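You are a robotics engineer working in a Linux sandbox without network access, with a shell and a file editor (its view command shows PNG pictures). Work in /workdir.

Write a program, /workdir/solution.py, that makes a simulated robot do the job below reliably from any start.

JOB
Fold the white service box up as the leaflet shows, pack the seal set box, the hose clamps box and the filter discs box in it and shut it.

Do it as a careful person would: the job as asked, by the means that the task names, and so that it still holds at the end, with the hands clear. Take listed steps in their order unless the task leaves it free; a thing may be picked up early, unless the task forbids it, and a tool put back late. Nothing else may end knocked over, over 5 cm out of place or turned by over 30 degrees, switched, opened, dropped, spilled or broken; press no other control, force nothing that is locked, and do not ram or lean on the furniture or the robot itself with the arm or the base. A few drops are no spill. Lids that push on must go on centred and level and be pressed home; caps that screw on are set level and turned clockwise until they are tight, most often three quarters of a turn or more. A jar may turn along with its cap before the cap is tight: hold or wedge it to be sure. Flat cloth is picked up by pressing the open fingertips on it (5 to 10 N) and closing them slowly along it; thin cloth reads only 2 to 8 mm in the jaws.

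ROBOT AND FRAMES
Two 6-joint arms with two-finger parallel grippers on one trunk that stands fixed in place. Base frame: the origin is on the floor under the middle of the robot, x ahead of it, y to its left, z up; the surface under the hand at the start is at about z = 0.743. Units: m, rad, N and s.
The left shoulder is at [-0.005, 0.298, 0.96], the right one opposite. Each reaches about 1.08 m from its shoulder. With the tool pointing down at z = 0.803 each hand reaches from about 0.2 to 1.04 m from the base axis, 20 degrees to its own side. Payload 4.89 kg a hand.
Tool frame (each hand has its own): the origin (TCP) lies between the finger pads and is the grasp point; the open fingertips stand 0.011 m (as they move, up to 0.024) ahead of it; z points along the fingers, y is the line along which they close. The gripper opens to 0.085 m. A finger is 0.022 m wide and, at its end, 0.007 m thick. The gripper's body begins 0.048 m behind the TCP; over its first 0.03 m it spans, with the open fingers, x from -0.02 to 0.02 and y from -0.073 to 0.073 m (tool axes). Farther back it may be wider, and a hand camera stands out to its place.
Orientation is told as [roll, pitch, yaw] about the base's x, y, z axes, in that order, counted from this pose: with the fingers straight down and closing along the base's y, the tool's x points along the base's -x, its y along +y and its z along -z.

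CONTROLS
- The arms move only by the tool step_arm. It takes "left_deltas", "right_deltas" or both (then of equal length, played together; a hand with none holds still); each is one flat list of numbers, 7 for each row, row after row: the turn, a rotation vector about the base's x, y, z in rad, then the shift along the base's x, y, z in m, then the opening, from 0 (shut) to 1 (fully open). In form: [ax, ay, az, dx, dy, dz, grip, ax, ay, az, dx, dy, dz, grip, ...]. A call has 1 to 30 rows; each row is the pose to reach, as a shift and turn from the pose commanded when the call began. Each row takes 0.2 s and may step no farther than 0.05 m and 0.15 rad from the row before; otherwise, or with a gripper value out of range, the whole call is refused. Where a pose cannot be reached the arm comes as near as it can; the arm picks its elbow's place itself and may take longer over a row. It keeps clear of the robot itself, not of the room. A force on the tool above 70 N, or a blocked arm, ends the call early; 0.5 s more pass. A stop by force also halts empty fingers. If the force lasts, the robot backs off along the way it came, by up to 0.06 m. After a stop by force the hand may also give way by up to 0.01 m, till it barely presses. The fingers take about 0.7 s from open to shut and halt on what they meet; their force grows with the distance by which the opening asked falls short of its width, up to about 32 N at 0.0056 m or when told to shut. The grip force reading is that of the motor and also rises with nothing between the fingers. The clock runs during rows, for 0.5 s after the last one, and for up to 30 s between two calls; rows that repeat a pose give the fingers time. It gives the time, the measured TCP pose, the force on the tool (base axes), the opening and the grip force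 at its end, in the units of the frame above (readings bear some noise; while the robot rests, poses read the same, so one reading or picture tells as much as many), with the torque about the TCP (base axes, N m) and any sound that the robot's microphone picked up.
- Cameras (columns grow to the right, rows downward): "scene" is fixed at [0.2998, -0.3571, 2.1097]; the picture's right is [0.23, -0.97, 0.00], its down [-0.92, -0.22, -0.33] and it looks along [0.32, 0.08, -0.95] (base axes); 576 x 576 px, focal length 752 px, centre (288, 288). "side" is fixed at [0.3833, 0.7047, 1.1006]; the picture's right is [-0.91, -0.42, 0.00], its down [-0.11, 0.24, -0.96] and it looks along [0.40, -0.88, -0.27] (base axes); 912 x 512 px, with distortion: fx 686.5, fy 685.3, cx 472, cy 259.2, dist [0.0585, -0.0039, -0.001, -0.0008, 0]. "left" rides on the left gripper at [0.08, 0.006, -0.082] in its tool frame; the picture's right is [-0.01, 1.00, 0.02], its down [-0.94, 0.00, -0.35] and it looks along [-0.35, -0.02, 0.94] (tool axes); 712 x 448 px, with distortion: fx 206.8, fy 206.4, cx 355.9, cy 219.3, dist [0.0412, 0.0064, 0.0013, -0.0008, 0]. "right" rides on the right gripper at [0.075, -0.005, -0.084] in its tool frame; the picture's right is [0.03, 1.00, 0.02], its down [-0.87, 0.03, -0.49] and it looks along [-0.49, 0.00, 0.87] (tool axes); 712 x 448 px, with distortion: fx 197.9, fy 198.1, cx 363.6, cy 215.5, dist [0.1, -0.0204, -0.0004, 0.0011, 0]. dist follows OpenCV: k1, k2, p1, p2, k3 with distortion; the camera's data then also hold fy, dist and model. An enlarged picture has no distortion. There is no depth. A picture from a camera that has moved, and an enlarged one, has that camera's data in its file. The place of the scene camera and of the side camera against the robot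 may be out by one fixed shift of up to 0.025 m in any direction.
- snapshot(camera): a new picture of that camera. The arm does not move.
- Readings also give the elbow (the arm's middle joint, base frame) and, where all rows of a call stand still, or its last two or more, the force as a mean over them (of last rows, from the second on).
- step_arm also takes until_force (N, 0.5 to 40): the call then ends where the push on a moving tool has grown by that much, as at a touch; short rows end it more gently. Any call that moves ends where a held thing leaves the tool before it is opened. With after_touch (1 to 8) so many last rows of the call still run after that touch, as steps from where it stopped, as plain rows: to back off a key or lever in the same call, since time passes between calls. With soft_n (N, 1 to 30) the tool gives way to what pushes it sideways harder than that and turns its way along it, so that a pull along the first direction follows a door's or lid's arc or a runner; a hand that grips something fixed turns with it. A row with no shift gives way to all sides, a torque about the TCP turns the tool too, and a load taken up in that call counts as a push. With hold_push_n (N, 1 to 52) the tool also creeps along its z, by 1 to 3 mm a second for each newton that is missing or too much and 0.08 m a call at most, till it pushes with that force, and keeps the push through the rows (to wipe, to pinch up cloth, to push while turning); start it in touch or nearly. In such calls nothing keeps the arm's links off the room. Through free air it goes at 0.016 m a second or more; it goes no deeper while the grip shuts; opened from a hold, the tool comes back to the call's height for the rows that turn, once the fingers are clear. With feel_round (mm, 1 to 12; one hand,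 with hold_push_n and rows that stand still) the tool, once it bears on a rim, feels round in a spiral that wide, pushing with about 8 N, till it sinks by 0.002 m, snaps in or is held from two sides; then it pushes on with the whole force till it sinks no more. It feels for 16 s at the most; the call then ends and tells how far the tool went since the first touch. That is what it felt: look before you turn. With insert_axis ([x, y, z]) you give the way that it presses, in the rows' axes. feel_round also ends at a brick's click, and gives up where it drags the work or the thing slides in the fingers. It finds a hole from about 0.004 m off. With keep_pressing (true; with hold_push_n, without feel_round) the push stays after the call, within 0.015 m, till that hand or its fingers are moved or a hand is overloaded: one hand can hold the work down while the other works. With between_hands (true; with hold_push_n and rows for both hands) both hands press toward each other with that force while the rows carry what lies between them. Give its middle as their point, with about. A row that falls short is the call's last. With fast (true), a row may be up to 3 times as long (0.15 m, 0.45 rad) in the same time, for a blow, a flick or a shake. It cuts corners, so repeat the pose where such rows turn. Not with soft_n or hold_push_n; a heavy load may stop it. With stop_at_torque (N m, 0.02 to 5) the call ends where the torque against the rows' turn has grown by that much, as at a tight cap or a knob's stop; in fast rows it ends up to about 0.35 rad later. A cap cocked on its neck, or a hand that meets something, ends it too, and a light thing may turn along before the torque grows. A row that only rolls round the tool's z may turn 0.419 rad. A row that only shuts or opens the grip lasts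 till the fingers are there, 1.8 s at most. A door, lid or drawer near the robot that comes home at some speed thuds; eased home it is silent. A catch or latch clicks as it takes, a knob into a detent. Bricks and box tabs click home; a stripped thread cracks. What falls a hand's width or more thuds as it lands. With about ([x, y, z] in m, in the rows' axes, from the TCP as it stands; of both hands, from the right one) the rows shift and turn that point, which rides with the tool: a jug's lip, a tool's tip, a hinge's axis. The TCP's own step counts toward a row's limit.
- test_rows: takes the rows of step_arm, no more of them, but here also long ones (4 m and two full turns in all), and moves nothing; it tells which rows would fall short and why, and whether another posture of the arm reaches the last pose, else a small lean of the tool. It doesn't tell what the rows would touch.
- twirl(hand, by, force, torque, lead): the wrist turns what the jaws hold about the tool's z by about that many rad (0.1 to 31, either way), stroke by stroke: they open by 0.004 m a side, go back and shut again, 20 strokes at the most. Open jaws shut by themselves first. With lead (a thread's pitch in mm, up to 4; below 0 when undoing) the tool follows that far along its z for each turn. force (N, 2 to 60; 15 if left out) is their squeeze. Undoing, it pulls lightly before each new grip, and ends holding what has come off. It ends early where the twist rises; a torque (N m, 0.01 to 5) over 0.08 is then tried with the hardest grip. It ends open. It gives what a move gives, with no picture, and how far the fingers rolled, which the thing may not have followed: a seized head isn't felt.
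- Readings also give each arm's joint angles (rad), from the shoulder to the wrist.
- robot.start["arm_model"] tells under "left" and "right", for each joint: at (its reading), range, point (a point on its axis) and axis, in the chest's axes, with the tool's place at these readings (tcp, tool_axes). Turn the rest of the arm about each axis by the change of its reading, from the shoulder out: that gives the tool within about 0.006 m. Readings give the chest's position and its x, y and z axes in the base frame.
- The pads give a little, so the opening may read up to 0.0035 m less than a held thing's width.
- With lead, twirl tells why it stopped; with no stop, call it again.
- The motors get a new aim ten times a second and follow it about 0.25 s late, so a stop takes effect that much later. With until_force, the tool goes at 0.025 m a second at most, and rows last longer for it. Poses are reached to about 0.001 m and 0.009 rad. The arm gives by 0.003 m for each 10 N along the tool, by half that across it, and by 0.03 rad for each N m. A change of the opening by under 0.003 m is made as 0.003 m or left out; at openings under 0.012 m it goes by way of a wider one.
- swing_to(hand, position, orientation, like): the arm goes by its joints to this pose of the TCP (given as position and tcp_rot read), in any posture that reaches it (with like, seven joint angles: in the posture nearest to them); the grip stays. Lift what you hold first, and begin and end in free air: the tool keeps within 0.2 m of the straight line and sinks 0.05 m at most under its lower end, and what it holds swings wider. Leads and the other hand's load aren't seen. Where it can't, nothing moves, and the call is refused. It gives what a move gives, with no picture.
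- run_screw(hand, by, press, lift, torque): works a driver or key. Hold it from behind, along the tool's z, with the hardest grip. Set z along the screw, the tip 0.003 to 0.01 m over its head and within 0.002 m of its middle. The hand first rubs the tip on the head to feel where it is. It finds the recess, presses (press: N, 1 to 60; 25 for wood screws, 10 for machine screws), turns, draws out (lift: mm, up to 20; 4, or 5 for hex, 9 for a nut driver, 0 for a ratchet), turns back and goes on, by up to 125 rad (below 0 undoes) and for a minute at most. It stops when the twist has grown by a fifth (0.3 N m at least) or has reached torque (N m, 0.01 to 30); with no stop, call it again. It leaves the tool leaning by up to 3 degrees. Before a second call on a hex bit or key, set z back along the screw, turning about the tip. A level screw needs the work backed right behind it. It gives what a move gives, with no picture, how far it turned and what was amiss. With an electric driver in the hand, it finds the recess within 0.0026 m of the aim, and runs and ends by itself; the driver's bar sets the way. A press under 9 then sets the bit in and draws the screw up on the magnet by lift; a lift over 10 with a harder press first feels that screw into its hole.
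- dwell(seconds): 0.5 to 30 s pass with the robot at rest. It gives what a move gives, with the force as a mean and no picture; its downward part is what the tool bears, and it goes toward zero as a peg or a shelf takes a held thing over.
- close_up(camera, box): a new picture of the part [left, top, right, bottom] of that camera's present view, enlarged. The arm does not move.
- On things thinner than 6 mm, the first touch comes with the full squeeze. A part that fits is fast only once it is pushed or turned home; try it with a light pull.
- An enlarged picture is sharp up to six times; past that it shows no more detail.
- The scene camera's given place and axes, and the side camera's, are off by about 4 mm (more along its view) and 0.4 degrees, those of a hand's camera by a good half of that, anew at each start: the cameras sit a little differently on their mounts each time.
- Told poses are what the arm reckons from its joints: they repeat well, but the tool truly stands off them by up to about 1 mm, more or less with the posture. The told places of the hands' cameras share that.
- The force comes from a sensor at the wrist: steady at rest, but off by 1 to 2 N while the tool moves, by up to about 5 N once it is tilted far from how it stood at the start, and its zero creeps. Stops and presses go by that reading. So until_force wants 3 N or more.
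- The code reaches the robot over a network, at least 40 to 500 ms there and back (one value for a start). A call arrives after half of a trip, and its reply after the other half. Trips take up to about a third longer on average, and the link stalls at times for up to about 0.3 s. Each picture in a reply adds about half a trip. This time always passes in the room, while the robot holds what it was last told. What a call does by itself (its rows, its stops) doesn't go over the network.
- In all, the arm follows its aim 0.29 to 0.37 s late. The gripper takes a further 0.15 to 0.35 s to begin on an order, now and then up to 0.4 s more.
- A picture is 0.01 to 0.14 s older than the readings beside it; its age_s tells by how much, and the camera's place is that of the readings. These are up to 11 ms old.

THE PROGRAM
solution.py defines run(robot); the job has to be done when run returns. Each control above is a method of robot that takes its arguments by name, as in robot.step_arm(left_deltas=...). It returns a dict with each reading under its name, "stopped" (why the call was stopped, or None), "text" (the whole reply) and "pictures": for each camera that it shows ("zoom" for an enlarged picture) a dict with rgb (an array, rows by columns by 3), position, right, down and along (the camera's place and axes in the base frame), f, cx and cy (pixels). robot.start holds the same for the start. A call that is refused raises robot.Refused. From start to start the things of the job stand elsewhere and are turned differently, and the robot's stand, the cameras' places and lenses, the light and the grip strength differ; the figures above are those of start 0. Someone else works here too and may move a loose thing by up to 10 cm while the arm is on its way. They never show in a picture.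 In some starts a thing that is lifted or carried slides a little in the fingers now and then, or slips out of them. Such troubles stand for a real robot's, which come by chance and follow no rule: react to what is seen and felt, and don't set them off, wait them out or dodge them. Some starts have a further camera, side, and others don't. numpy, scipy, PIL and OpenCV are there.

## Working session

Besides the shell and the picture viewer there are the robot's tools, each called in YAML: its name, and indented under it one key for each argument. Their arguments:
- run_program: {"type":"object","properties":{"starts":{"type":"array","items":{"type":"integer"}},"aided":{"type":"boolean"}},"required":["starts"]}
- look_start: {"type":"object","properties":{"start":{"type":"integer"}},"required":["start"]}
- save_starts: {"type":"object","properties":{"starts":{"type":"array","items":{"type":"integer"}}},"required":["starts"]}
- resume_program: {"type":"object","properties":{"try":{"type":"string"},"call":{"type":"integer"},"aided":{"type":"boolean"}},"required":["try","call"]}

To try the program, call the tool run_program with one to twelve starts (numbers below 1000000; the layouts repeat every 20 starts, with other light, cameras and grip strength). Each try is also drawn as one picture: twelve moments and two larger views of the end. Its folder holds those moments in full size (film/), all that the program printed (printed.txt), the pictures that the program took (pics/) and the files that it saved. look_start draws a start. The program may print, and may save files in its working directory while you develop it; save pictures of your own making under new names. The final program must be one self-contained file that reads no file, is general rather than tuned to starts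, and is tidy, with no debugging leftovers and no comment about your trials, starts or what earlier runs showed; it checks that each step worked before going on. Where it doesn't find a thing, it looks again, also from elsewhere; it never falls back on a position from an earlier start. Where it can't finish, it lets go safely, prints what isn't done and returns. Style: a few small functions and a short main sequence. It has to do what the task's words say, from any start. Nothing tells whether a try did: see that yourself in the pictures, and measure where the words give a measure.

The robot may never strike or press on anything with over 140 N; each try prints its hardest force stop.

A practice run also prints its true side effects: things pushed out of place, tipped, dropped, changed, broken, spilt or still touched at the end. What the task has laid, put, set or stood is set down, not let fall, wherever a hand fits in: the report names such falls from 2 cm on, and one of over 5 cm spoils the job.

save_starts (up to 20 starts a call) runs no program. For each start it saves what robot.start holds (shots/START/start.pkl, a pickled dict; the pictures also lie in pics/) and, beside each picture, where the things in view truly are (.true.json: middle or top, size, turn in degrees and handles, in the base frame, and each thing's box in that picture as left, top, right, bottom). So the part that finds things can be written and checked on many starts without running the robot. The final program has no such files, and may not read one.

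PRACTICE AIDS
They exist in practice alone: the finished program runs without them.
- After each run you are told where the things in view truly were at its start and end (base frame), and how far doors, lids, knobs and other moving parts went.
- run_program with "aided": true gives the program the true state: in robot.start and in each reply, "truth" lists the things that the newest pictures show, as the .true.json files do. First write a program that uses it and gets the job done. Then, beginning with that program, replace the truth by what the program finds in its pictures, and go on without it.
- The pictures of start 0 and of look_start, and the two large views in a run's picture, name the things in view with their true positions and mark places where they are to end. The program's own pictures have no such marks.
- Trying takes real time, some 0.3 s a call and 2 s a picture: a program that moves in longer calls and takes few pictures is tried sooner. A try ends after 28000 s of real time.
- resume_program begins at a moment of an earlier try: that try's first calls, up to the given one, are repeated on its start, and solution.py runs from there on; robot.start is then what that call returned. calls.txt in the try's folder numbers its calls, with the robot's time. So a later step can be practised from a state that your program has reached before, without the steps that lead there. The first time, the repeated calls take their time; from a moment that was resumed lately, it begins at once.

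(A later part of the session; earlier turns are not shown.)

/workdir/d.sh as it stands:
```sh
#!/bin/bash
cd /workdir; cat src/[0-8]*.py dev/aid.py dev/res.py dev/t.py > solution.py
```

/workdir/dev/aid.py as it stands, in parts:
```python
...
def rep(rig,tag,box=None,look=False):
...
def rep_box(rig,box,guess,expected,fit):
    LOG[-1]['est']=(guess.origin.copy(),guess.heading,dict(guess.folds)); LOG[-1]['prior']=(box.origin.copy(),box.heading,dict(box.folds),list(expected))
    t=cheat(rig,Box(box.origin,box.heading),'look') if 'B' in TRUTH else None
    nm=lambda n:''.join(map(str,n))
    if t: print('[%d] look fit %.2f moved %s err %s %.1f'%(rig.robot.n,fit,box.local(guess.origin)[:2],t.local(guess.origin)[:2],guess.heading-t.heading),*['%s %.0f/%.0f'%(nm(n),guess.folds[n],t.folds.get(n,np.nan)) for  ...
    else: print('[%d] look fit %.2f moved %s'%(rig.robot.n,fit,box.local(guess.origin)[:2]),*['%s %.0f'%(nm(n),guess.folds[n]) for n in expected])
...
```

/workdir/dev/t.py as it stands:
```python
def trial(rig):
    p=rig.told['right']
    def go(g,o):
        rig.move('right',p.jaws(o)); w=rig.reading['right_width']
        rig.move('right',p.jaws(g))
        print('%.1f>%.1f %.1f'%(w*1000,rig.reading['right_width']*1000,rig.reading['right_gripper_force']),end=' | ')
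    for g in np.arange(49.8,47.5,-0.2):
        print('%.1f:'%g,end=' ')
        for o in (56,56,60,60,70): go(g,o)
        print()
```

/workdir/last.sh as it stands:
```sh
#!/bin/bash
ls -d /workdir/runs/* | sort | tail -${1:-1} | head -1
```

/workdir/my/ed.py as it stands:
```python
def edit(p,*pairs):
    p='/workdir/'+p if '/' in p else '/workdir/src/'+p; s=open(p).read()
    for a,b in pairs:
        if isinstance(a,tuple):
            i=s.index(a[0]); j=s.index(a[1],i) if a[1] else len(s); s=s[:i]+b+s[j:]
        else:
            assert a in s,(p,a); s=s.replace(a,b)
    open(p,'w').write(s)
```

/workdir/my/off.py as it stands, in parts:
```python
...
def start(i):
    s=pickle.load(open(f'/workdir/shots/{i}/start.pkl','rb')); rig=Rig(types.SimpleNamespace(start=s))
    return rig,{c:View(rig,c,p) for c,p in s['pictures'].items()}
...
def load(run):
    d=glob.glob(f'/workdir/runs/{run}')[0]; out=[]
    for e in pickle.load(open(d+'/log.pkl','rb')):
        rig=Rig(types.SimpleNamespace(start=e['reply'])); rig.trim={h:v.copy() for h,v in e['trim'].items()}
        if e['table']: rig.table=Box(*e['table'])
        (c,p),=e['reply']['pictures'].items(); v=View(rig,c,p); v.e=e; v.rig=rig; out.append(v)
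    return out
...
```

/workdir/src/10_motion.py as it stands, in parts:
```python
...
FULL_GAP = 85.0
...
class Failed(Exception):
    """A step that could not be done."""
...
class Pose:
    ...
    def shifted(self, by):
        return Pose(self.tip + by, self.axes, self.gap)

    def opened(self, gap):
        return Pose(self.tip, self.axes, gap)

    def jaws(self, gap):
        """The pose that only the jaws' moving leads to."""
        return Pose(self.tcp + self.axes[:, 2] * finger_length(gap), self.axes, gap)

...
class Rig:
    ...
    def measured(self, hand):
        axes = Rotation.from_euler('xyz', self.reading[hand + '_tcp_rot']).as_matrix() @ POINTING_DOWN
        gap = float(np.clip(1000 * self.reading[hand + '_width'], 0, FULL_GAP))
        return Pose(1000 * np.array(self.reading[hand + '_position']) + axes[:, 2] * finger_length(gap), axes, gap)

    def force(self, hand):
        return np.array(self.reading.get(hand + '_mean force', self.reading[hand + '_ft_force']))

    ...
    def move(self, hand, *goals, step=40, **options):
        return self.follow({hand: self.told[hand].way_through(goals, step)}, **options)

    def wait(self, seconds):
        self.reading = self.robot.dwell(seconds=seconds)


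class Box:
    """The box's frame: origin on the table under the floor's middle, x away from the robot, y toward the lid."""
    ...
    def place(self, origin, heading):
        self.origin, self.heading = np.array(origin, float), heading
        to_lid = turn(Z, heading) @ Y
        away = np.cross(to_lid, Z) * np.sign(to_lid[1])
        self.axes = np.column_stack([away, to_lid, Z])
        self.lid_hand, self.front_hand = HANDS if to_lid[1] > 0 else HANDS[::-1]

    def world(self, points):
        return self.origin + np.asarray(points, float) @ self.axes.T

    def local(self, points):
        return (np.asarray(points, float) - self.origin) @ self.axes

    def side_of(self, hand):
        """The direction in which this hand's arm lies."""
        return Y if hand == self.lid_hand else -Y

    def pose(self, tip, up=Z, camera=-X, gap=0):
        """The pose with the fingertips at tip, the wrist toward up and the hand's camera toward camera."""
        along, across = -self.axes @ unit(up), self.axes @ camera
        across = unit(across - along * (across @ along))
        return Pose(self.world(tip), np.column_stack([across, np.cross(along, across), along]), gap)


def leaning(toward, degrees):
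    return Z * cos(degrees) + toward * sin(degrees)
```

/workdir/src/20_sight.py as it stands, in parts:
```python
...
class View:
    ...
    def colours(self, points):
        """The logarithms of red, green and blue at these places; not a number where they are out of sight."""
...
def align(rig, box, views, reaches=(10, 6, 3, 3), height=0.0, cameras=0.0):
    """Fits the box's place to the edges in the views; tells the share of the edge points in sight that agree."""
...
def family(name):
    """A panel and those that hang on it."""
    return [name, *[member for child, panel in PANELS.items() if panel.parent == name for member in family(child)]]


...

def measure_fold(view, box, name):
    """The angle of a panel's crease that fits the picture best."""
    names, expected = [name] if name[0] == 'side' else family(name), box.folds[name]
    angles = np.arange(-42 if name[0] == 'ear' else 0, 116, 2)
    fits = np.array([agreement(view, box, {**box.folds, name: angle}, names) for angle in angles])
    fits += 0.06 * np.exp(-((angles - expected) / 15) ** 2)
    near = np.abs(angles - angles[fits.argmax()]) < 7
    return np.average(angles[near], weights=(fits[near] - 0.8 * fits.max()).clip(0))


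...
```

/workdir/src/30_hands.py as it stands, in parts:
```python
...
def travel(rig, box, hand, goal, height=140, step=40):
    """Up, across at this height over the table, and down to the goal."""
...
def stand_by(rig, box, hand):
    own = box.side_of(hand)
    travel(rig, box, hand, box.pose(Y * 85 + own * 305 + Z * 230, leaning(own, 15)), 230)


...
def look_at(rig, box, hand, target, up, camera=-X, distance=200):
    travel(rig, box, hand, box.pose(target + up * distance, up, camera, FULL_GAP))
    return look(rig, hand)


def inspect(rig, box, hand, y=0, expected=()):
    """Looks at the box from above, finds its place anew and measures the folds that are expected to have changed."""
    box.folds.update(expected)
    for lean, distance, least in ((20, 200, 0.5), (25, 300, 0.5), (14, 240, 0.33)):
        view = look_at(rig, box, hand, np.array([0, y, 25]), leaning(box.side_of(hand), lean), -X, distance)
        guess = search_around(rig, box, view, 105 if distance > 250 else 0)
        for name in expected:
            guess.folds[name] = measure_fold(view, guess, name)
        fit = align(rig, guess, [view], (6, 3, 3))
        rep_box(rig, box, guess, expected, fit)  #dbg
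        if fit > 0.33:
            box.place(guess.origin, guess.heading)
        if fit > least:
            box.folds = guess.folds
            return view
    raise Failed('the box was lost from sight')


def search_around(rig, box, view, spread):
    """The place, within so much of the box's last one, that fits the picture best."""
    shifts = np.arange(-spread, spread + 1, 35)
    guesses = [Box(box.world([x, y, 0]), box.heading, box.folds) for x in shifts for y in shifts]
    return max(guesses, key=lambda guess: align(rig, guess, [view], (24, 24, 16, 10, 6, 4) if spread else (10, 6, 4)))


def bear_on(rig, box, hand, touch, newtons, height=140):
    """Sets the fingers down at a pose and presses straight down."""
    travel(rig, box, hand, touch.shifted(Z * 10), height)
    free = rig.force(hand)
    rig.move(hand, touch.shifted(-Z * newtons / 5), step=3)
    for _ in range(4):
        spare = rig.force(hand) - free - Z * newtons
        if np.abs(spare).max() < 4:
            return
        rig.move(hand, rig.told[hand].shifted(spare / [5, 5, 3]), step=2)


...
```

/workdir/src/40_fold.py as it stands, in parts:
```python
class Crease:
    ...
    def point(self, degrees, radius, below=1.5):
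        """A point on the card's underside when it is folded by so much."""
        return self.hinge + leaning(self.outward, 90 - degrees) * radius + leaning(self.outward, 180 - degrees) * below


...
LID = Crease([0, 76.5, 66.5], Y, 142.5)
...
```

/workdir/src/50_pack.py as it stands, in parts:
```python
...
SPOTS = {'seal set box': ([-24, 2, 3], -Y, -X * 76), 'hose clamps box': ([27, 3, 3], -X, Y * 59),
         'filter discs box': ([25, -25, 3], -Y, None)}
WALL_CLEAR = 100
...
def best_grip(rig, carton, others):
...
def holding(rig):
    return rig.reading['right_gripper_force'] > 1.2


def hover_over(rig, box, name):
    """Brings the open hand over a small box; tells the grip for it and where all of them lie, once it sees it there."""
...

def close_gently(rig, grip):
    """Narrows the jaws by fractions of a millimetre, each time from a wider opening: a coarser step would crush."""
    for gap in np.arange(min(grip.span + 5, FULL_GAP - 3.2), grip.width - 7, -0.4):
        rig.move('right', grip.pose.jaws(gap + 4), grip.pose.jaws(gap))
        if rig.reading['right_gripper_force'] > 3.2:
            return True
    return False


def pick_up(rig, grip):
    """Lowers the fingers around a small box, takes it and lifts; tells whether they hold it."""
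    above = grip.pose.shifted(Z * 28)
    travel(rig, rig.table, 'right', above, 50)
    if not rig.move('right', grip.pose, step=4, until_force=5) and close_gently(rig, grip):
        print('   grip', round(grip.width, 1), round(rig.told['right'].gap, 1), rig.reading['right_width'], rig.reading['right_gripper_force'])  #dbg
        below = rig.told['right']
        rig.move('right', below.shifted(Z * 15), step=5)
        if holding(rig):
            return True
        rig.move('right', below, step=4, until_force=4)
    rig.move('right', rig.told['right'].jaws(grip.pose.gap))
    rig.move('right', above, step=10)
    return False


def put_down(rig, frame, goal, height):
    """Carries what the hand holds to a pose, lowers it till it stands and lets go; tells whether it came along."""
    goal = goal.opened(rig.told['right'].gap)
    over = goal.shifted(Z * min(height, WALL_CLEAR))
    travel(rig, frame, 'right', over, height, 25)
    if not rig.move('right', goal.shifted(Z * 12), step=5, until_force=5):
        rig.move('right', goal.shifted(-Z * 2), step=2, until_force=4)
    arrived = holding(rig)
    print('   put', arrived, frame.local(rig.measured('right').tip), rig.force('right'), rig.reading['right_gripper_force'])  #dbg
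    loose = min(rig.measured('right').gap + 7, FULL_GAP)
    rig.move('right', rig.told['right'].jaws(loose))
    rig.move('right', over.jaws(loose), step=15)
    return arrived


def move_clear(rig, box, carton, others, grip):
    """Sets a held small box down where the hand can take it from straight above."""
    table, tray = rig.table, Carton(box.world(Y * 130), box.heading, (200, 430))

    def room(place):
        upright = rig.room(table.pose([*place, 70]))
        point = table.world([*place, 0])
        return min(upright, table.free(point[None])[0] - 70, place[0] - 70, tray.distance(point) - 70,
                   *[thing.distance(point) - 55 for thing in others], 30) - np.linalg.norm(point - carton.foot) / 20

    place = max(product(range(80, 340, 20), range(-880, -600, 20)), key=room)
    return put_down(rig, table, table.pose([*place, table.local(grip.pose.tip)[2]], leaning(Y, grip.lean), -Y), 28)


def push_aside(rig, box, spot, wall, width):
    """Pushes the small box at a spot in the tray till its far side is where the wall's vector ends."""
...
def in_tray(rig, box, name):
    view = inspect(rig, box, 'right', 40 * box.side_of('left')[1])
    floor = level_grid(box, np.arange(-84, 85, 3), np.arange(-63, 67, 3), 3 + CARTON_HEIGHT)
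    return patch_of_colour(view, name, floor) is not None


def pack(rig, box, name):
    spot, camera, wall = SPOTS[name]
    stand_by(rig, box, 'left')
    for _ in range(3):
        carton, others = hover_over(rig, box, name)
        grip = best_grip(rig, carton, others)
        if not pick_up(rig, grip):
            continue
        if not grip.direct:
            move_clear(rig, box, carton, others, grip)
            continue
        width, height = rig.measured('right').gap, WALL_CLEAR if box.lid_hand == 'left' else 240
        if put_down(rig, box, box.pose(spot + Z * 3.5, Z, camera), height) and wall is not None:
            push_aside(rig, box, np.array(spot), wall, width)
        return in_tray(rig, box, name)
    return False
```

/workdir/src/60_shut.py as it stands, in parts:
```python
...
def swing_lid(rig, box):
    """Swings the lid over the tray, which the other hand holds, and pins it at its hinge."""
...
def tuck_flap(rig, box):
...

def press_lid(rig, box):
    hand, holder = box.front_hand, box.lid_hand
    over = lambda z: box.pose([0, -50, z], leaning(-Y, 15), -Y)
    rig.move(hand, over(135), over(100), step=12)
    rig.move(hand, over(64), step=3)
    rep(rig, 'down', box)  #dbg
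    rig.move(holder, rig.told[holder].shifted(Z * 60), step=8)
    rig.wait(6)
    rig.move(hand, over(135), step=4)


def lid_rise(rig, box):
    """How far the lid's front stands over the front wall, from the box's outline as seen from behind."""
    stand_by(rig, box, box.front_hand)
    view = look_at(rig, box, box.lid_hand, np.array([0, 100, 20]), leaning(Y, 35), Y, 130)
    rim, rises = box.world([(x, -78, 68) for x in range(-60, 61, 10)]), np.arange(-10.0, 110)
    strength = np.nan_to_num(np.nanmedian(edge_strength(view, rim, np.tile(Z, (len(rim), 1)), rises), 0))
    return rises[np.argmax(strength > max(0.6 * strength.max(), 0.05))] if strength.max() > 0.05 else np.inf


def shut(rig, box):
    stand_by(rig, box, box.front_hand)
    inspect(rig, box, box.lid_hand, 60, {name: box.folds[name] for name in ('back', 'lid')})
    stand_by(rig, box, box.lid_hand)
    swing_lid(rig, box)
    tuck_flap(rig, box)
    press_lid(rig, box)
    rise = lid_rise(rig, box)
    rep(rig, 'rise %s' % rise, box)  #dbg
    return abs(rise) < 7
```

```bash
cd /workdir
python3 - <<'E'
import sys; sys.path.insert(0,'my')
from ed import edit
edit('src/20_sight.py',
(("def measure_fold","    fits = np.array"),
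'''def measure_fold(view, box, name, before):
    """The angle of a panel's crease that fits the picture best, about between its former and its expected one."""
    names, expected = [name] if name[0] == 'side' else family(name), box.folds[name]
    angles = np.arange(max(min(before, expected) - 20, -42 if name[0] == 'ear' else 0), max(before, expected) + 22, 2)
'''))
edit('src/30_hands.py',
(("def inspect","def bear_on"),
'''def inspect(rig, box, hand, y=0, expected=()):
    """Looks at the box from above, finds its place anew and measures the folds that are expected to have changed."""
    guess = Box(box.origin, box.heading)
    for lean, distance, least in ((20, 200, 0.5), (14, 240, 0.42), (20, 200, 0.5), (14, 240, 0.5)):
        guess.folds = {**box.folds, **dict(expected)}
        view = look_at(rig, guess, hand, np.array([0, y, 25]), leaning(box.side_of(hand), lean), -X, distance)
        align(rig, guess, [view], (10, 6, 4))
        for name in expected:
            guess.folds[name] = measure_fold(view, guess, name, box.folds.get(name, 0))
        fit = align(rig, guess, [view], (6, 3, 3))
        rep_box(rig, box, guess, expected, fit)  #dbg
        if fit > (least if np.linalg.norm(guess.origin - box.origin) < 15 else 0.55):
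            box.place(guess.origin, guess.heading)
            box.folds = guess.folds
            return view
        wide = look_at(rig, box, hand, np.array([0, y, 25]), leaning(box.side_of(hand), lean), -X, distance + 90)
        guess = search_around(rig, box, wide, [box.folds, {**box.folds, **dict(expected)}])
    raise Failed('the box was lost from sight')


def search_around(rig, box, view, shapes):
    """The place, within a hand's width of the box's last one, at which one of these shapes fits the picture best."""
    shifts = np.arange(-105, 106, 35)
    guesses = [Box(box.world([x, y, 0]), box.heading, folds) for x in shifts for y in shifts for folds in shapes]
    return max(guesses, key=lambda guess: align(rig, guess, [view], (24, 24, 16, 10, 6, 4))
               - np.linalg.norm(guess.origin - box.origin) / 1000)


'''))
edit('src/50_pack.py',
(("def close_gently","def pick_up"),
'''def close_gently(rig, grip):
    """Narrows the jaws by fractions of a millimetre, each time from a wider opening: a coarser step would crush."""
    gap = min(grip.span + 3.5, FULL_GAP - 3.2)
    while gap > grip.width - 8:
        rig.move('right', grip.pose.jaws(gap + 5), grip.pose.jaws(gap))
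        squeeze = rig.reading['right_gripper_force']
        if squeeze > 0.4: print('%.1f:%.1f' % (gap, squeeze), end=' ')  #dbg
        if squeeze > 2.8:
            return True
        gap -= 0.3 if squeeze < 0.5 else 0.1
    return False


'''),
(("def put_down","def move_clear"),
'''def put_down(rig, frame, goal, height):
    """Carries what the hand holds to a pose, lowers it till it stands and lets go; tells whether it got there."""
    goal = goal.opened(rig.told['right'].gap)
    over = goal.shifted(Z * min(height, WALL_CLEAR))
    travel(rig, frame, 'right', over, height, 25)
    if not rig.move('right', goal.shifted(Z * 12), step=5, until_force=5):
        rig.move('right', goal.shifted(-Z * 2), step=2, until_force=4)
    short = rig.told['right'].tip[2] - goal.tip[2]
    arrived = holding(rig) and short < 10
    print('   put', arrived, frame.local(rig.measured('right').tip), rig.force('right'), rig.reading['right_gripper_force'])  #dbg
    if short < 28:
        rig.move('right', rig.told['right'].jaws(min(rig.measured('right').gap + 7, FULL_GAP)))
    rig.move('right', over.jaws(rig.told['right'].gap), step=15)
    return arrived


'''),
(("def pack(",""),
'''def stow(rig, box, name):
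    """Sets the held small box down in the tray and makes room for the next one."""
    spot, camera, wall = SPOTS[name]
    width, height = rig.measured('right').gap, WALL_CLEAR if box.lid_hand == 'left' else 240
    if put_down(rig, box, box.pose(spot + Z * 3.5, Z, camera), height) and wall is not None:
        push_aside(rig, box, np.array(spot), wall, width)


def pack(rig, box, name):
    stand_by(rig, box, 'left')
    for _ in range(4):
        if in_tray(rig, box, name):
            return True
        carton, others = hover_over(rig, box, name)
        grip = best_grip(rig, carton, others)
        try:
            if pick_up(rig, grip) and grip.direct:
                stow(rig, box, name)
        finally:
            if holding(rig):
                move_clear(rig, box, carton, others, grip)
    return False
'''))
edit('src/60_shut.py',
(("def press_lid",""),
'''def press_lid(rig, box):
    hand, holder = box.front_hand, box.lid_hand
    over = lambda z: box.pose([0, -50, z], leaning(-Y, 15), -Y)
    travel(rig, box, hand, over(135), 135)
    rig.move(hand, over(105), step=12)
    rig.move(hand, over(65), step=3, until_force=20)
    rep(rig, 'down', box)  #dbg
    rig.move(holder, rig.told[holder].shifted(Z * 40), step=8)
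    rig.wait(6)
    rig.move(hand, over(135), step=4)


def lid_slope(rig, box):
    """How far the lid stands open: the slope at which its print looks alike from two places; 90 where none does."""
    stand_by(rig, box, box.front_hand)
    views = [look_at(rig, box, box.lid_hand, Z * 66, leaning(Y, lean), -X, 190) for lean in (0, 25)]

    def likeness(slope):
        face = np.array([LID.point(180 - slope, radius) for radius in range(15, 130, 2)])
        face = box.world(face + np.arange(-72, 73, 2)[:, None, None] * X)
        first, second = [view.colours(face)[..., 0] for view in views]
        first, second = [np.nan_to_num(red - ndimage.gaussian_filter(red, 4, radius=6)).ravel() for red in (first, second)]
        return first @ second / np.sqrt((first @ first) * (second @ second) + 1e-9)

    slope = max(np.arange(-6, 50, 0.5), key=likeness)
    print('   slope', slope, likeness(slope))  #dbg
    return slope if likeness(slope) > 0.5 else 90


def shut(rig, box):
    if box.folds['back'] < 60:
        stand_by(rig, box, box.front_hand)
        inspect(rig, box, box.lid_hand, 60)
    stand_by(rig, box, box.lid_hand)
    if box.folds['lid'] < 78:
        box.folds['back'] = 90
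        swing_lid(rig, box)
        tuck_flap(rig, box)
    press_lid(rig, box)
    box.folds['lid'] = 90 - lid_slope(rig, box)
    return box.folds['lid'] > 87.5
'''))
E
cat > my/lid.py <<'E'
from off import *
V=load('056_start35'); b=[Box(*u.e['est']) for u in V if 'est' in u.e and u.e['n']<441][-1]
for ns in ((445,447),(445,449),(442,445)):
    views=[v for v in V if v.e['n'] in ns]; it=iter(views)
    import off
    off.stand_by=lambda *a:None; off.look_at=lambda *a:next(it)
    print(ns,[b.local(v.position) for v in views],lid_slope(None,b))
E
python3 my/lid.py
```

```text
   slope -1.0 0.9715925
(445, 447) [array([-81.8, 160.3, 301.8]), array([-91. , 226.1, 382.8])] -1.0
   slope -3.5 0.9835311
(445, 449) [array([-81.8, 160.3, 301.8]), array([-102.3,  241.5,  349.9])] -3.5
   slope -2.0 0.80627674
(442, 445) [array([ -0.5, 295.6, 158. ]), array([-81.8, 160.3, 301.8])] -2.0
```

```bash
cd /workdir && echo "trial=None" > dev/t.py && ./d.sh && python3 -c "import solution" && cp -r src keep/src_059 && sed -i "s/|rise|END|goal|pressed|fit 0\\\\.\[0-4\]| lean '/|slope|pressed|fit 0\\\\.[0-4]'/" s.sh && cat s.sh
```

```text
#!/bin/bash
# summary of the last run's tries
cd /workdir; n=${1:-$(basename $(./last.sh) | cut -c1-3)}
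for d in runs/${n}_*; do echo "== $d $(tail -1 $d/calls.txt)"; grep -v '^ *$' $d/printed.txt | grep -E '!|try to|Stopped|CRASH|Error|File|grip|put |slope|pressed|fit 0\.[0-4]' | sed 's/B=.*//' | cut -c1-170; done
```

run_program:
  starts: [31,24,32,33]
  aided: true

```text
start 31: the program ran to its end; ended at 1226 s after 451 calls; force stops 0; side effects: none; picture: runs/059_start31/film.png
truly, at the start (base frame, m): white service box middle [0.69, 0.122, 0.745], turned -8.0 degrees; seal set box middle [0.711, -0.23, 0.753], turned -87.0 degrees; white service box inside top [0.691, 0.123, 0.746], turned -8.0 degrees; hose clamps box middle [0.804, -0.129, 0.753], turned -159.0 degrees; filter discs box middle [0.865, -0.046, 0.752], turned 101.0 degrees; white service box left back ear middle [0.583, 0.241, 0.745], turned to 0.0 degrees (shut 90.0, open 0.0); white service box left side middle [0.568, 0.14, 0.745], turned to -0.0 degrees (shut 90.0, open 0.0); white service box left lid wing middle [0.611, 0.352, 0.745], turned to 0.0 degrees (shut 90.0, open 0.0); white service box left front ear middle [0.553, 0.038, 0.745], turned to -0.0 degrees (shut 90.0, open 0.0); white service box inner wall middle [0.664, -0.057, 0.745], turned to -0.0 degrees (shut 90.0, open 0.0); white service box back wall middle [0.706, 0.23, 0.745], turned to -0.0 degrees (shut 90.0, open 0.0); white service box wall top middle [0.669, -0.022, 0.745], turned to -0.0 degrees (shut 90.0, open 0.0); white service box lid middle [0.721, 0.333, 0.745], turned to -0.0 degrees (shut 90.0, open 0.0); white service box front wall middle [0.675, 0.013, 0.745], turned to -0.0 degrees (shut 90.0, open 0.0)
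truly, at the end (base frame, m): white service box middle [0.587, 0.128, 0.745], turned 10.0 degrees; seal set box middle [0.536, 0.119, 0.756], turned 100.0 degrees; white service box inside top [0.587, 0.13, 0.746], turned 10.0 degrees; hose clamps box middle [0.607, 0.168, 0.756], turned -170.0 degrees; filter discs box middle [0.616, 0.107, 0.755], turned 100.0 degrees; white service box lid middle [0.586, 0.135, 0.808], turned to 93.5 degrees (shut 90.0, open 0.0); white service box back wall middle [0.573, 0.204, 0.777], turned to 88.2 degrees (shut 90.0, open 0.0); white service box left back ear middle [0.513, 0.188, 0.777], turned to 90.9 degrees (shut 90.0, open 0.0); white service box right back ear middle [0.635, 0.211, 0.777], turned to 90.8 degrees (shut 90.0, open 0.0); white service box wall top middle [0.6, 0.056, 0.81], turned to 88.4 degrees (shut 90.0, open 0.0); white service box left lid wing middle [0.503, 0.117, 0.783], turned to 95.1 degrees (shut 90.0, open 0.0); white service box right lid wing middle [0.67, 0.147, 0.783], turned to 95.0 degrees (shut 90.0, open 0.0); white service box left side middle [0.497, 0.111, 0.777], turned to 89.8 degrees (shut 90.0, open 0.0); white service box right side middle [0.677, 0.145, 0.777], turned to 89.7 degrees (shut 90.0, open 0.0); white service box front wall middle [0.601, 0.052, 0.777], turned to 89.6 degrees (shut 90.0, open 0.0); white service box lid flap middle [0.599, 0.064, 0.778], turned to 86.5 degrees (shut 90.0, open 0.0)
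truly, parts that move: white service box left back ear turns from 90 (shut) to 0 (open) degrees: 0 at the start, -44.5 to 160.8 on the way, 90.9 at the end; white service box left side turns from 90 (shut) to 0 (open) degrees: -0 at the start, -0 to 151.2 on the way, 89.8 at the end; white service box left lid wing turns from 90 (shut) to 0 (open) degrees: 0 at the start, 0 to 161.7 on the way, 95.1 at the end; white service box left front ear turns from 90 (shut) to 0 (open) degrees: -0 at the start, -44.5 to 160.3 on the way, 89.6 at the end; white service box inner wall turns from 90 (shut) to 0 (open) degrees: -0 at the start, -0.3 to 109.2 on the way, 90.9 at the end; white service box back wall turns from 90 (shut) to 0 (open) degrees: -0 at the start, -0 to 90.5 on the way, 88.2 at the end; white service box wall top turns from 90 (shut) to 0 (open) degrees: -0 at the start, -0.5 to 96.9 on the way, 88.4 at the end; white service box lid turns from 90 (shut) to 0 (open) degrees: -0 at the start, -0 to 93.5 on the way, 93.5 at the end

start 24: the program ran to its end; ended at 1383 s after 488 calls; force stops 0; side effects: none; picture: runs/059_start24/film.png
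truly, at the start (base frame, m): white service box middle [0.518, 0.146, 0.75], turned 33.0 degrees; seal set box middle [0.624, -0.171, 0.757], turned -28.0 degrees; white service box inside top [0.517, 0.147, 0.751], turned 33.0 degrees; hose clamps box middle [0.773, -0.23, 0.758], turned 124.0 degrees; filter discs box middle [0.624, -0.262, 0.757], turned -9.0 degrees; white service box front wall middle [0.578, 0.054, 0.75], turned to -0.0 degrees (shut 90.0, open 0.0); white service box right side middle [0.622, 0.213, 0.75], turned to -0.0 degrees (shut 90.0, open 0.0); white service box back wall middle [0.459, 0.237, 0.75], turned to -0.0 degrees (shut 90.0, open 0.0); white service box wall top middle [0.597, 0.024, 0.75], turned to -0.0 degrees (shut 90.0, open 0.0); white service box right front ear middle [0.678, 0.127, 0.75], turned to -0.0 degrees (shut 90.0, open 0.0); white service box left side middle [0.414, 0.078, 0.75], turned to -0.0 degrees (shut 90.0, open 0.0); white service box right back ear middle [0.566, 0.299, 0.75], turned to 0.0 degrees (shut 90.0, open 0.0); white service box inner wall middle [0.617, -0.006, 0.75], turned to -0.0 degrees (shut 90.0, open 0.0); white service box left front ear middle [0.47, -0.008, 0.75], turned to -0.0 degrees (shut 90.0, open 0.0); white service box left back ear middle [0.358, 0.164, 0.75], turned to 0.0 degrees (shut 90.0, open 0.0); white service box lid middle [0.402, 0.324, 0.75], turned to -0.0 degrees (shut 90.0, open 0.0)
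truly, at the end (base frame, m): white service box middle [0.566, 0.142, 0.75], turned 13.0 degrees; seal set box middle [0.519, 0.13, 0.76], turned 101.0 degrees; white service box inside top [0.565, 0.144, 0.751], turned 13.0 degrees; hose clamps box middle [0.584, 0.176, 0.761], turned -168.0 degrees; filter discs box middle [0.595, 0.121, 0.76], turned -169.0 degrees; white service box lid middle [0.564, 0.149, 0.812], turned to 93.5 degrees (shut 90.0, open 0.0); white service box back wall middle [0.549, 0.218, 0.782], turned to 88.5 degrees (shut 90.0, open 0.0); white service box right back ear middle [0.611, 0.226, 0.782], turned to 92.9 degrees (shut 90.0, open 0.0); white service box left back ear middle [0.489, 0.199, 0.782], turned to 92.5 degrees (shut 90.0, open 0.0); white service box right lid wing middle [0.648, 0.165, 0.788], turned to 95.0 degrees (shut 90.0, open 0.0); white service box left lid wing middle [0.482, 0.128, 0.788], turned to 95.1 degrees (shut 90.0, open 0.0); white service box wall top middle [0.582, 0.071, 0.815], turned to 88.8 degrees (shut 90.0, open 0.0); white service box right side middle [0.655, 0.162, 0.782], turned to 89.7 degrees (shut 90.0, open 0.0); white service box left side middle [0.476, 0.122, 0.782], turned to 89.8 degrees (shut 90.0, open 0.0); white service box lid flap middle [0.58, 0.079, 0.782], turned to 86.4 degrees (shut 90.0, open 0.0); white service box inner wall middle [0.581, 0.074, 0.783], turned to 90.6 degrees (shut 90.0, open 0.0)
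truly, parts that move: white service box front wall turns from 90 (shut) to 0 (open) degrees: -0 at the start, -0 to 90.4 on the way, 89.6 at the end; white service box right side turns from 90 (shut) to 0 (open) degrees: -0 at the start, -0 to 147.9 on the way, 89.7 at the end; white service box back wall turns from 90 (shut) to 0 (open) degrees: -0 at the start, -0 to 90.5 on the way, 88.5 at the end; white service box wall top turns from 90 (shut) to 0 (open) degrees: -0 at the start, -0 to 96.2 on the way, 88.8 at the end; white service box right front ear turns from 90 (shut) to 0 (open) degrees: -0 at the start, -31.2 to 159.3 on the way, 89.6 at the end; white service box left side turns from 90 (shut) to 0 (open) degrees: -0 at the start, -0 to 150.8 on the way, 89.8 at the end; white service box right back ear turns from 90 (shut) to 0 (open) degrees: 0 at the start, -31.1 to 162.1 on the way, 92.9 at the end; white service box inner wall turns from 90 (shut) to 0 (open) degrees: -0 at the start, -0 to 109.3 on the way, 90.6 at the end

start 32: the program ran to its end; ended at 1169 s after 489 calls; force stops 0; side effects: none; picture: runs/059_start32/film.png
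truly, at the start (base frame, m): white service box middle [0.664, -0.08, 0.745], turned -16.0 degrees; seal set box middle [0.45, -0.34, 0.753], turned 116.0 degrees; white service box inside top [0.665, -0.079, 0.747], turned -16.0 degrees; hose clamps box middle [0.65, -0.386, 0.753], turned -88.0 degrees; filter discs box middle [0.537, -0.382, 0.753], turned -112.0 degrees; white service box left back ear middle [0.572, 0.052, 0.745], turned to 0.0 degrees (shut 90.0, open 0.0); white service box left side middle [0.545, -0.047, 0.745], turned to -0.0 degrees (shut 90.0, open 0.0); white service box back wall middle [0.694, 0.025, 0.745], turned to -0.0 degrees (shut 90.0, open 0.0); white service box left lid wing middle [0.615, 0.158, 0.745], turned to 0.0 degrees (shut 90.0, open 0.0); white service box left front ear middle [0.517, -0.146, 0.745], turned to -0.0 degrees (shut 90.0, open 0.0); white service box lid middle [0.721, 0.125, 0.745], turned to -0.0 degrees (shut 90.0, open 0.0); white service box front wall middle [0.635, -0.186, 0.745], turned to -0.0 degrees (shut 90.0, open 0.0); white service box right back ear middle [0.811, -0.015, 0.745], turned to 0.0 degrees (shut 90.0, open 0.0); white service box wall top middle [0.625, -0.22, 0.745], turned to -0.0 degrees (shut 90.0, open 0.0); white service box lid flap middle [0.748, 0.221, 0.745], turned to -0.0 degrees (shut 90.0, open 0.0); white service box right side middle [0.784, -0.114, 0.745], turned to -0.0 degrees (shut 90.0, open 0.0)
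truly, at the end (base frame, m): white service box middle [0.57, 0.133, 0.745], turned -6.0 degrees; seal set box middle [0.52, 0.143, 0.756], turned -96.0 degrees; white service box inside top [0.571, 0.134, 0.747], turned -6.0 degrees; hose clamps box middle [0.602, 0.165, 0.756], turned -6.0 degrees; filter discs box middle [0.593, 0.108, 0.756], turned 83.0 degrees; white service box lid middle [0.571, 0.14, 0.808], turned to 93.3 degrees (shut 90.0, open 0.0); white service box back wall middle [0.579, 0.21, 0.778], turned to 88.2 degrees (shut 90.0, open 0.0); white service box left back ear middle [0.517, 0.212, 0.778], turned to 90.7 degrees (shut 90.0, open 0.0); white service box right back ear middle [0.64, 0.198, 0.778], turned to 90.8 degrees (shut 90.0, open 0.0); white service box wall top middle [0.562, 0.06, 0.81], turned to 88.1 degrees (shut 90.0, open 0.0); white service box left lid wing middle [0.486, 0.146, 0.784], turned to 94.6 degrees (shut 90.0, open 0.0); white service box right lid wing middle [0.655, 0.127, 0.784], turned to 94.6 degrees (shut 90.0, open 0.0); white service box left side middle [0.479, 0.143, 0.778], turned to 89.6 degrees (shut 90.0, open 0.0); white service box right side middle [0.661, 0.123, 0.778], turned to 89.6 degrees (shut 90.0, open 0.0); white service box lid flap middle [0.563, 0.068, 0.779], turned to 86.7 degrees (shut 90.0, open 0.0); white service box front wall middle [0.562, 0.056, 0.778], turned to 89.6 degrees (shut 90.0, open 0.0)
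truly, parts that move: white service box left back ear turns from 90 (shut) to 0 (open) degrees: 0 at the start, -32 to 160 on the way, 90.7 at the end; white service box left side turns from 90 (shut) to 0 (open) degrees: -0 at the start, -0 to 148.1 on the way, 89.6 at the end; white service box back wall turns from 90 (shut) to 0 (open) degrees: -0 at the start, -0 to 90.4 on the way, 88.2 at the end; white service box left lid wing turns from 90 (shut) to 0 (open) degrees: 0 at the start, 0 to 161.2 on the way, 94.6 at the end; white service box left front ear turns from 90 (shut) to 0 (open) degrees: -0 at the start, -32 to 159.4 on the way, 89.6 at the end; white service box lid turns from 90 (shut) to 0 (open) degrees: -0 at the start, -0 to 93.3 on the way, 93.3 at the end; white service box front wall turns from 90 (shut) to 0 (open) degrees: -0 at the start, -0 to 90.5 on the way, 89.6 at the end; white service box right back ear turns from 90 (shut) to 0 (open) degrees: 0 at the start, -27.9 to 160.7 on the way, 90.8 at the end

start 33: the program ran to its end; ended at 38 s after 16 calls; force stops 0; side effects: none; picture: runs/059_start33/film.png
truly, at the start (base frame, m): white service box middle [0.744, 0.125, 0.732], turned -2.0 degrees; seal set box middle [0.673, -0.241, 0.74], turned -151.0 degrees; white service box inside top [0.744, 0.127, 0.733], turned -2.0 degrees; hose clamps box middle [0.9, -0.269, 0.739], turned -39.0 degrees; filter discs box middle [0.767, -0.209, 0.739], turned 77.0 degrees; white service box left side middle [0.62, 0.129, 0.732], turned to -0.0 degrees (shut 90.0, open 0.0); white service box left back ear middle [0.623, 0.231, 0.732], turned to 0.0 degrees (shut 90.0, open 0.0); white service box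 left front ear middle [0.617, 0.026, 0.732], turned to -0.0 degrees (shut 90.0, open 0.0); white service box left lid wing middle [0.638, 0.345, 0.732], turned to 0.0 degrees (shut 90.0, open 0.0); white service box back wall middle [0.747, 0.234, 0.732], turned to -0.0 degrees (shut 90.0, open 0.0); white service box front wall middle [0.741, 0.016, 0.732], turned to -0.0 degrees (shut 90.0, open 0.0); white service box wall top middle [0.739, -0.02, 0.732], turned to -0.0 degrees (shut 90.0, open 0.0); white service box lid middle [0.75, 0.338, 0.732], turned to -0.0 degrees (shut 90.0, open 0.0); white service box inner wall middle [0.738, -0.055, 0.732], turned to -0.0 degrees (shut 90.0, open 0.0)
truly, at the end (base frame, m): white service box middle [0.744, 0.125, 0.732], turned -2.0 degrees; seal set box middle [0.673, -0.241, 0.74], turned -151.0 degrees; white service box inside top [0.744, 0.127, 0.733], turned -2.0 degrees; hose clamps box middle [0.9, -0.269, 0.739], turned -39.0 degrees; filter discs box middle [0.767, -0.209, 0.739], turned 77.0 degrees; white service box back wall middle [0.747, 0.234, 0.732], turned to -0.0 degrees (shut 90.0, open 0.0); white service box left side middle [0.62, 0.129, 0.732], turned to -0.0 degrees (shut 90.0, open 0.0); white service box left back ear middle [0.623, 0.231, 0.732], turned to 0.0 degrees (shut 90.0, open 0.0); white service box front wall middle [0.741, 0.016, 0.732], turned to -0.0 degrees (shut 90.0, open 0.0); white service box right side middle [0.868, 0.122, 0.732], turned to -0.0 degrees (shut 90.0, open 0.0); white service box right back ear middle [0.871, 0.224, 0.732], turned to 0.0 degrees (shut 90.0, open 0.0); white service box left front ear middle [0.617, 0.026, 0.732], turned to -0.0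 degrees (shut 90.0, open 0.0); white service box wall top middle [0.739, -0.02, 0.732], turned to -0.0 degrees (shut 90.0, open 0.0); white service box lid middle [0.75, 0.338, 0.732], turned to -0.0 degrees (shut 90.0, open 0.0); white service box right front ear middle [0.865, 0.019, 0.732], turned to -0.0 degrees (shut 90.0, open 0.0); white service box left lid wing middle [0.638, 0.345, 0.732], turned to 0.0 degrees (shut 90.0, open 0.0)
truly, parts that move: white service box left side turns from 90 (shut) to 0 (open) degrees: -0 at the start, -0 to -0 on the way, -0 at the end; white service box left back ear turns from 90 (shut) to 0 (open) degrees: 0 at the start, 0 to 0 on the way, 0 at the end; white service box left front ear turns from 90 (shut) to 0 (open) degrees: -0 at the start, -0 to -0 on the way, -0 at the end; white service box left lid wing turns from 90 (shut) to 0 (open) degrees: 0 at the start, 0 to 0 on the way, 0 at the end; white service box back wall turns from 90 (shut) to 0 (open) degrees: -0 at the start, -0 to -0 on the way, -0 at the end; white service box front wall turns from 90 (shut) to 0 (open) degrees: -0 at the start, -0 to -0 on the way, -0 at the end; white service box wall top turns from 90 (shut) to 0 (open) degrees: -0 at the start, -0 to -0 on the way, -0 at the end; white service box lid turns from 90 (shut) to 0 (open) degrees: -0 at the start, -0 to -0 on the way, -0 at the end
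```

```bash
cd /workdir; ./s.sh
```

```text
== runs/059_start24 488 1382.9 s snapshot
   ! 144 heard: click, click
[146] pressed t=478 FL [ 1.6 -3.9 28.3] FR [-3.6  0.1 26.1] wt=89 iw=90
51.5:0.5 51.4:0.5 50.7:1.5 50.6:2.2 50.5:0.5 50.4:1.9 50.3:2.9    grip 51.6 50.3 0.0512 2.9
   put True [ 159.6 -800.7    9.7] [ 2.2 -0.6 -0.8] 2.4
50.6:1.5 50.5:2.3 50.4:2.4 50.3:2.6 50.2:2.7 50.1:2.6 50.0:3.0    grip 51.6 50.0 0.0512 3.0
   put True [-24.1   1.7   5.9] [ 0.8 -0.9  2.2] 2.6
42.0:0.7 41.3:1.5 40.9:2.2 40.8:2.6 40.7:2.4 40.6:2.9    grip 42.4 40.6 0.0415 2.9
   put True [ 299.7 -800.8    8.2] [ 1.7 -1.  -0.5] 2.6
41.7:0.5 41.0:1.9 40.9:2.8 40.8:2.7 40.7:2.2 40.6:2.5 40.5:2.9    grip 42.4 40.5 0.0415 2.9
   put True [27.2  2.9  6.3] [ 0.5 -0.3  2.5] 2.6
57.9:2.0 57.8:1.9 57.7:2.7 57.6:2.4 57.5:3.0    grip 60.1 57.5 0.0588 3.0
   put True [ 139.5 -800.6   10. ] [ 1.4 -0.4 -0.8] 2.7
59.2:0.8 58.5:1.7 58.1:1.9 58.0:2.9    grip 59.6 58.0 0.0592 2.9
   put True [ 24.4 -25.1   5.7] [-0.6  0.   2.1] 3.0
   slope -1.5 0.9879488
== runs/059_start31 451 1226.0 s snapshot
   ! 142 heard: click, click
[144] pressed t=451 FL [ 2.   1.5 29. ] FR [-2.8 -0.1 25.6] sR=89 wt=88 iw=91
48.9:2.6 48.8:1.4 48.7:4.2    grip 51.1 48.7 0.0491 4.2
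   put True [ 140.1 -820.2    6.8] [ 1.  -0.8  0.3] 3.6
48.9:0.5 48.8:3.0    grip 50.8 48.8 0.0491 3.0
   put True [-24.2   1.8   6.5] [ 0.1 -1.2  1.2] 2.3
45.2:2.4 45.1:1.5 45.0:1.8 44.9:0.9 44.8:1.8 44.7:1.4 44.6:3.2    grip 46.5 44.6 0.0452 3.2
   put True [28.1  2.8  6.4] [ 1.2 -0.2  5. ] 3.9
52.9:2.7 52.8:1.0 52.7:0.8 52.6:3.2    grip 55.1 52.6 0.0532 3.2
   put True [ 320.5 -780.1    7.5] [ 0.5 -1.   1.1] 3.5
53.2:1.4 53.1:0.6 52.7:3.8    grip 54.8 52.7 0.0532 3.8
   put True [ 25.5 -25.2   5.7] [ 0.2 -1.4  2.1] 3.8
   slope -2.0 0.98765916
== runs/059_start32 489 1168.8 s snapshot
   ! 148 heard: click, click
[150] pressed t=415 FL [ 2.1  1.3 28.4] FR [-2.6 -0.9 24.9] wt=88 iw=91 
52.2:0.8 47.9:0.6 46.6:2.1 46.2:3.4    grip 49.3 46.2 0.0468 3.4
   put True [ 100.6 -799.8    9.4] [-0.4  0.9  1.8] 3.5
46.7:2.3 46.6:1.8 46.5:1.6 46.4:3.5    grip 48.3 46.4 0.0468 3.5
   put True [-23.9   2.4   5.5] [-0.6  0.1  4.1] 3.6
47.2:2.0 47.1:1.5 47.0:1.7 46.9:1.7 46.8:1.4 46.7:1.7 46.6:1.2 46.5:5.1    grip 47.9 46.5 0.0472 5.1
   put True [ 260.4 -800.     9.5] [-0.2  0.8  1.8] 5.2
46.6:4.0    grip 47.6 46.6 0.0472 4.0
   put True [27.6  3.2  6. ] [-0.6  0.3  4.8] 3.6
50.5:1.8 50.4:0.8 50.3:0.8 49.9:3.3    grip 51.8 49.9 0.0504 3.3
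   put True [ 140.4 -799.5   10.1] [-0.1  1.1  2. ] 3.2
51.1:0.5 50.7:1.1 50.0:2.7 49.9:1.5 49.8:5.1    grip 51.8 49.8 0.0504 5.1
   put True [ 25.  -24.4   5.9] [-0.3  0.7  1.8] 4.7
   slope -1.5 0.9817282
== runs/059_start33 16 38.3 s snapshot
   ! 11 right hand out of reach, approached as far as the arm can: row 15 (row 15: joint 3 at its end (1 is at the shoulder); short by 0.031 m and 0.087 rad)
Stopped: a pose is out of reach. Not done: raise a side wall, raise a side wall, fold an ear in, fold an ear in, fold an ear in, fold an ear in, raise the front wall, loc
```

```bash
cd /workdir; cat runs/059_start33/calls.txt | tr '\n' ';'; cat my/dry.py | head -40; python3 - <<'E'
import pickle,numpy as np
np.set_printoptions(precision=3,suppress=True,linewidth=150)
s=pickle.load(open('/workdir/shots/0/start.pkl','rb'))
for h in ('left','right'):
    m=s['arm_model'][h]; print(h,m['at'],m['range']); print(np.array(m['point']).tolist())
E
```

```text
1 6.1 s step_arm;2 6.3 s snapshot;3 10.7 s step_arm;4 10.9 s snapshot;5 15.3 s step_arm;6 15.5 s snapshot;7 22.5 s step_arm;8 22.7 s snapshot;9 27.1 s step_arm;10 27.3 s snapshot;11 31.7 s step_arm;12 33.0 s step_arm;13 34.8 s step_arm;14 36.0 s step_arm;15 37.9 s step_arm;16 38.3 s snapshot;from off import *
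import off
R=pickle.load(open('tables.pkl','rb')); R[16]=(np.array([300,639,748.]),12.5)
class Dry(Rig):
    def __init__(s,i):
        super().__init__(types.SimpleNamespace(start=pickle.load(open(f'/workdir/shots/{i}/start.pkl','rb')))); s.log=[]; s.tag=''
    def follow(s,ways,**o):
        for h,w in ways.items(): s.log+=[(s.tag,h,p) for p in w]; s.told[h]=w[-1]
    def wait(s,t): pass
    def force(s,h): return np.zeros(3)
def bear(rig,box,hand,touch,n,height=140): travel(rig,box,hand,touch,height)
off.look=lambda *a:None; off.bear_on=bear; off.rep=lambda *a:None; off.print=lambda *a:None
RIGHT_BASE=ARM_BASE['right']
def reach(h,p):
    m=np.array([1,1 if h=='right' else -1,1]); C=(p.tcp-242*p.axes[:,2])*m; z=p.axes[:,2]*m
    x,y,_=C-RIGHT_BASE; aside=turn(Z,np.degrees(np.arctan2(y,x)-np.arcsin(134/np.hypot(x,y))))@Y
    W=C-134*aside-100*unit(np.cross(z,aside)); return np.linalg.norm(W-RIGHT_BASE)
def seq(rig,box):
    L,F=box.lid_hand,box.front_hand
    for h in HANDS: stand_by(rig,box,h)
    rig.log=[]
    def do(tag,*a): rig.tag=tag+''.join(str(x)[0] for x in a[:2]); getattr(off,tag)(rig,box,*a)
    for s in (1,-1): do('fold_side',s)
    do('look_at',F,np.zeros(3),leaning(-Y,20))
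    for s in (1,-1): do('fold_ear',s,-1)
    do('stand_by',L); do('hold',F,0,-10,25)
    for s in (1,-1): do('fold_ear',s,1); do('square_up',L,s)
    do('look_at',L,np.zeros(3),leaning(Y,20))
    do('stand_by',F); do('hold',L,0,30,25); do('raise_front'); do('roll_over'); do('stand_by',L); do('raise_back'); do('lay_lid_down')
    for s in (1,-1): do('fold_wing',s)
    do('fold_flap'); do('set_tray_down'); do('swing_lid'); do('tuck_flap'); do('press_lid')
if __name__=='__main__':
  rig=Dry(0); B={}
  for hd in (0,180):
    seq(rig,Box([0,0,0],hd)); B[hd]=rig.log[::2]
  for i in (0,1,7,9,14,16,15,19,3):
    T=Box(*R[i]); rig.table=T
    for yt in ((-380,-440) if i==15 else (-500,-580)):
        o=T.world([120,yt,0]); P=[(t,h,Pose(o+T.axes@p.tip,T.axes@p.axes,p.gap)) for t,h,p in B[180 if i==15 else 0]]
        f=lambda v:'%d %s'%v
left [0.4934, 0.38711, 0.0, 1.43152, 1.81846, 1.57062, 0.4941] [[-2.96706, 2.96706], [-1.65806, 1.95477], [0.0, 0.0], [0.03491, 2.86234], [-1.15192, 4.76475], [-2.96706, 2.96706], [-3.05433, 3.05433]]
[[0.06, 0.42, 0.0], [-0.0054, 0.2985, 0.0], [-0.0054, 0.2985, 0.0], [0.198, 0.3378, 0.3935], [0.5327, 0.1579, 0.2974], [0.4726, 0.046, 0.2974], [0.5606, -0.0014, 0.1973]]
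right [-0.54873, -0.085, 0.0, 2.06176, 1.97816, 1.57132, -0.55117] [[-2.96706, 2.96706], [-1.65806, 1.95477], [0.0, 0.0], [0.03491, 2.86234], [-1.15192, 4.76475], [-2.96706, 2.96706], [-3.05433, 3.05433]]
[[0.06, -0.42, 0.0], [0.132, -0.3023, 0.0], [0.132, -0.3023, 0.0], [0.0328, -0.3952, 0.4235], [0.3401, -0.583, 0.2687], [0.4064, -0.4747, 0.2687], [0.4918, -0.527, 0.1688]]
```

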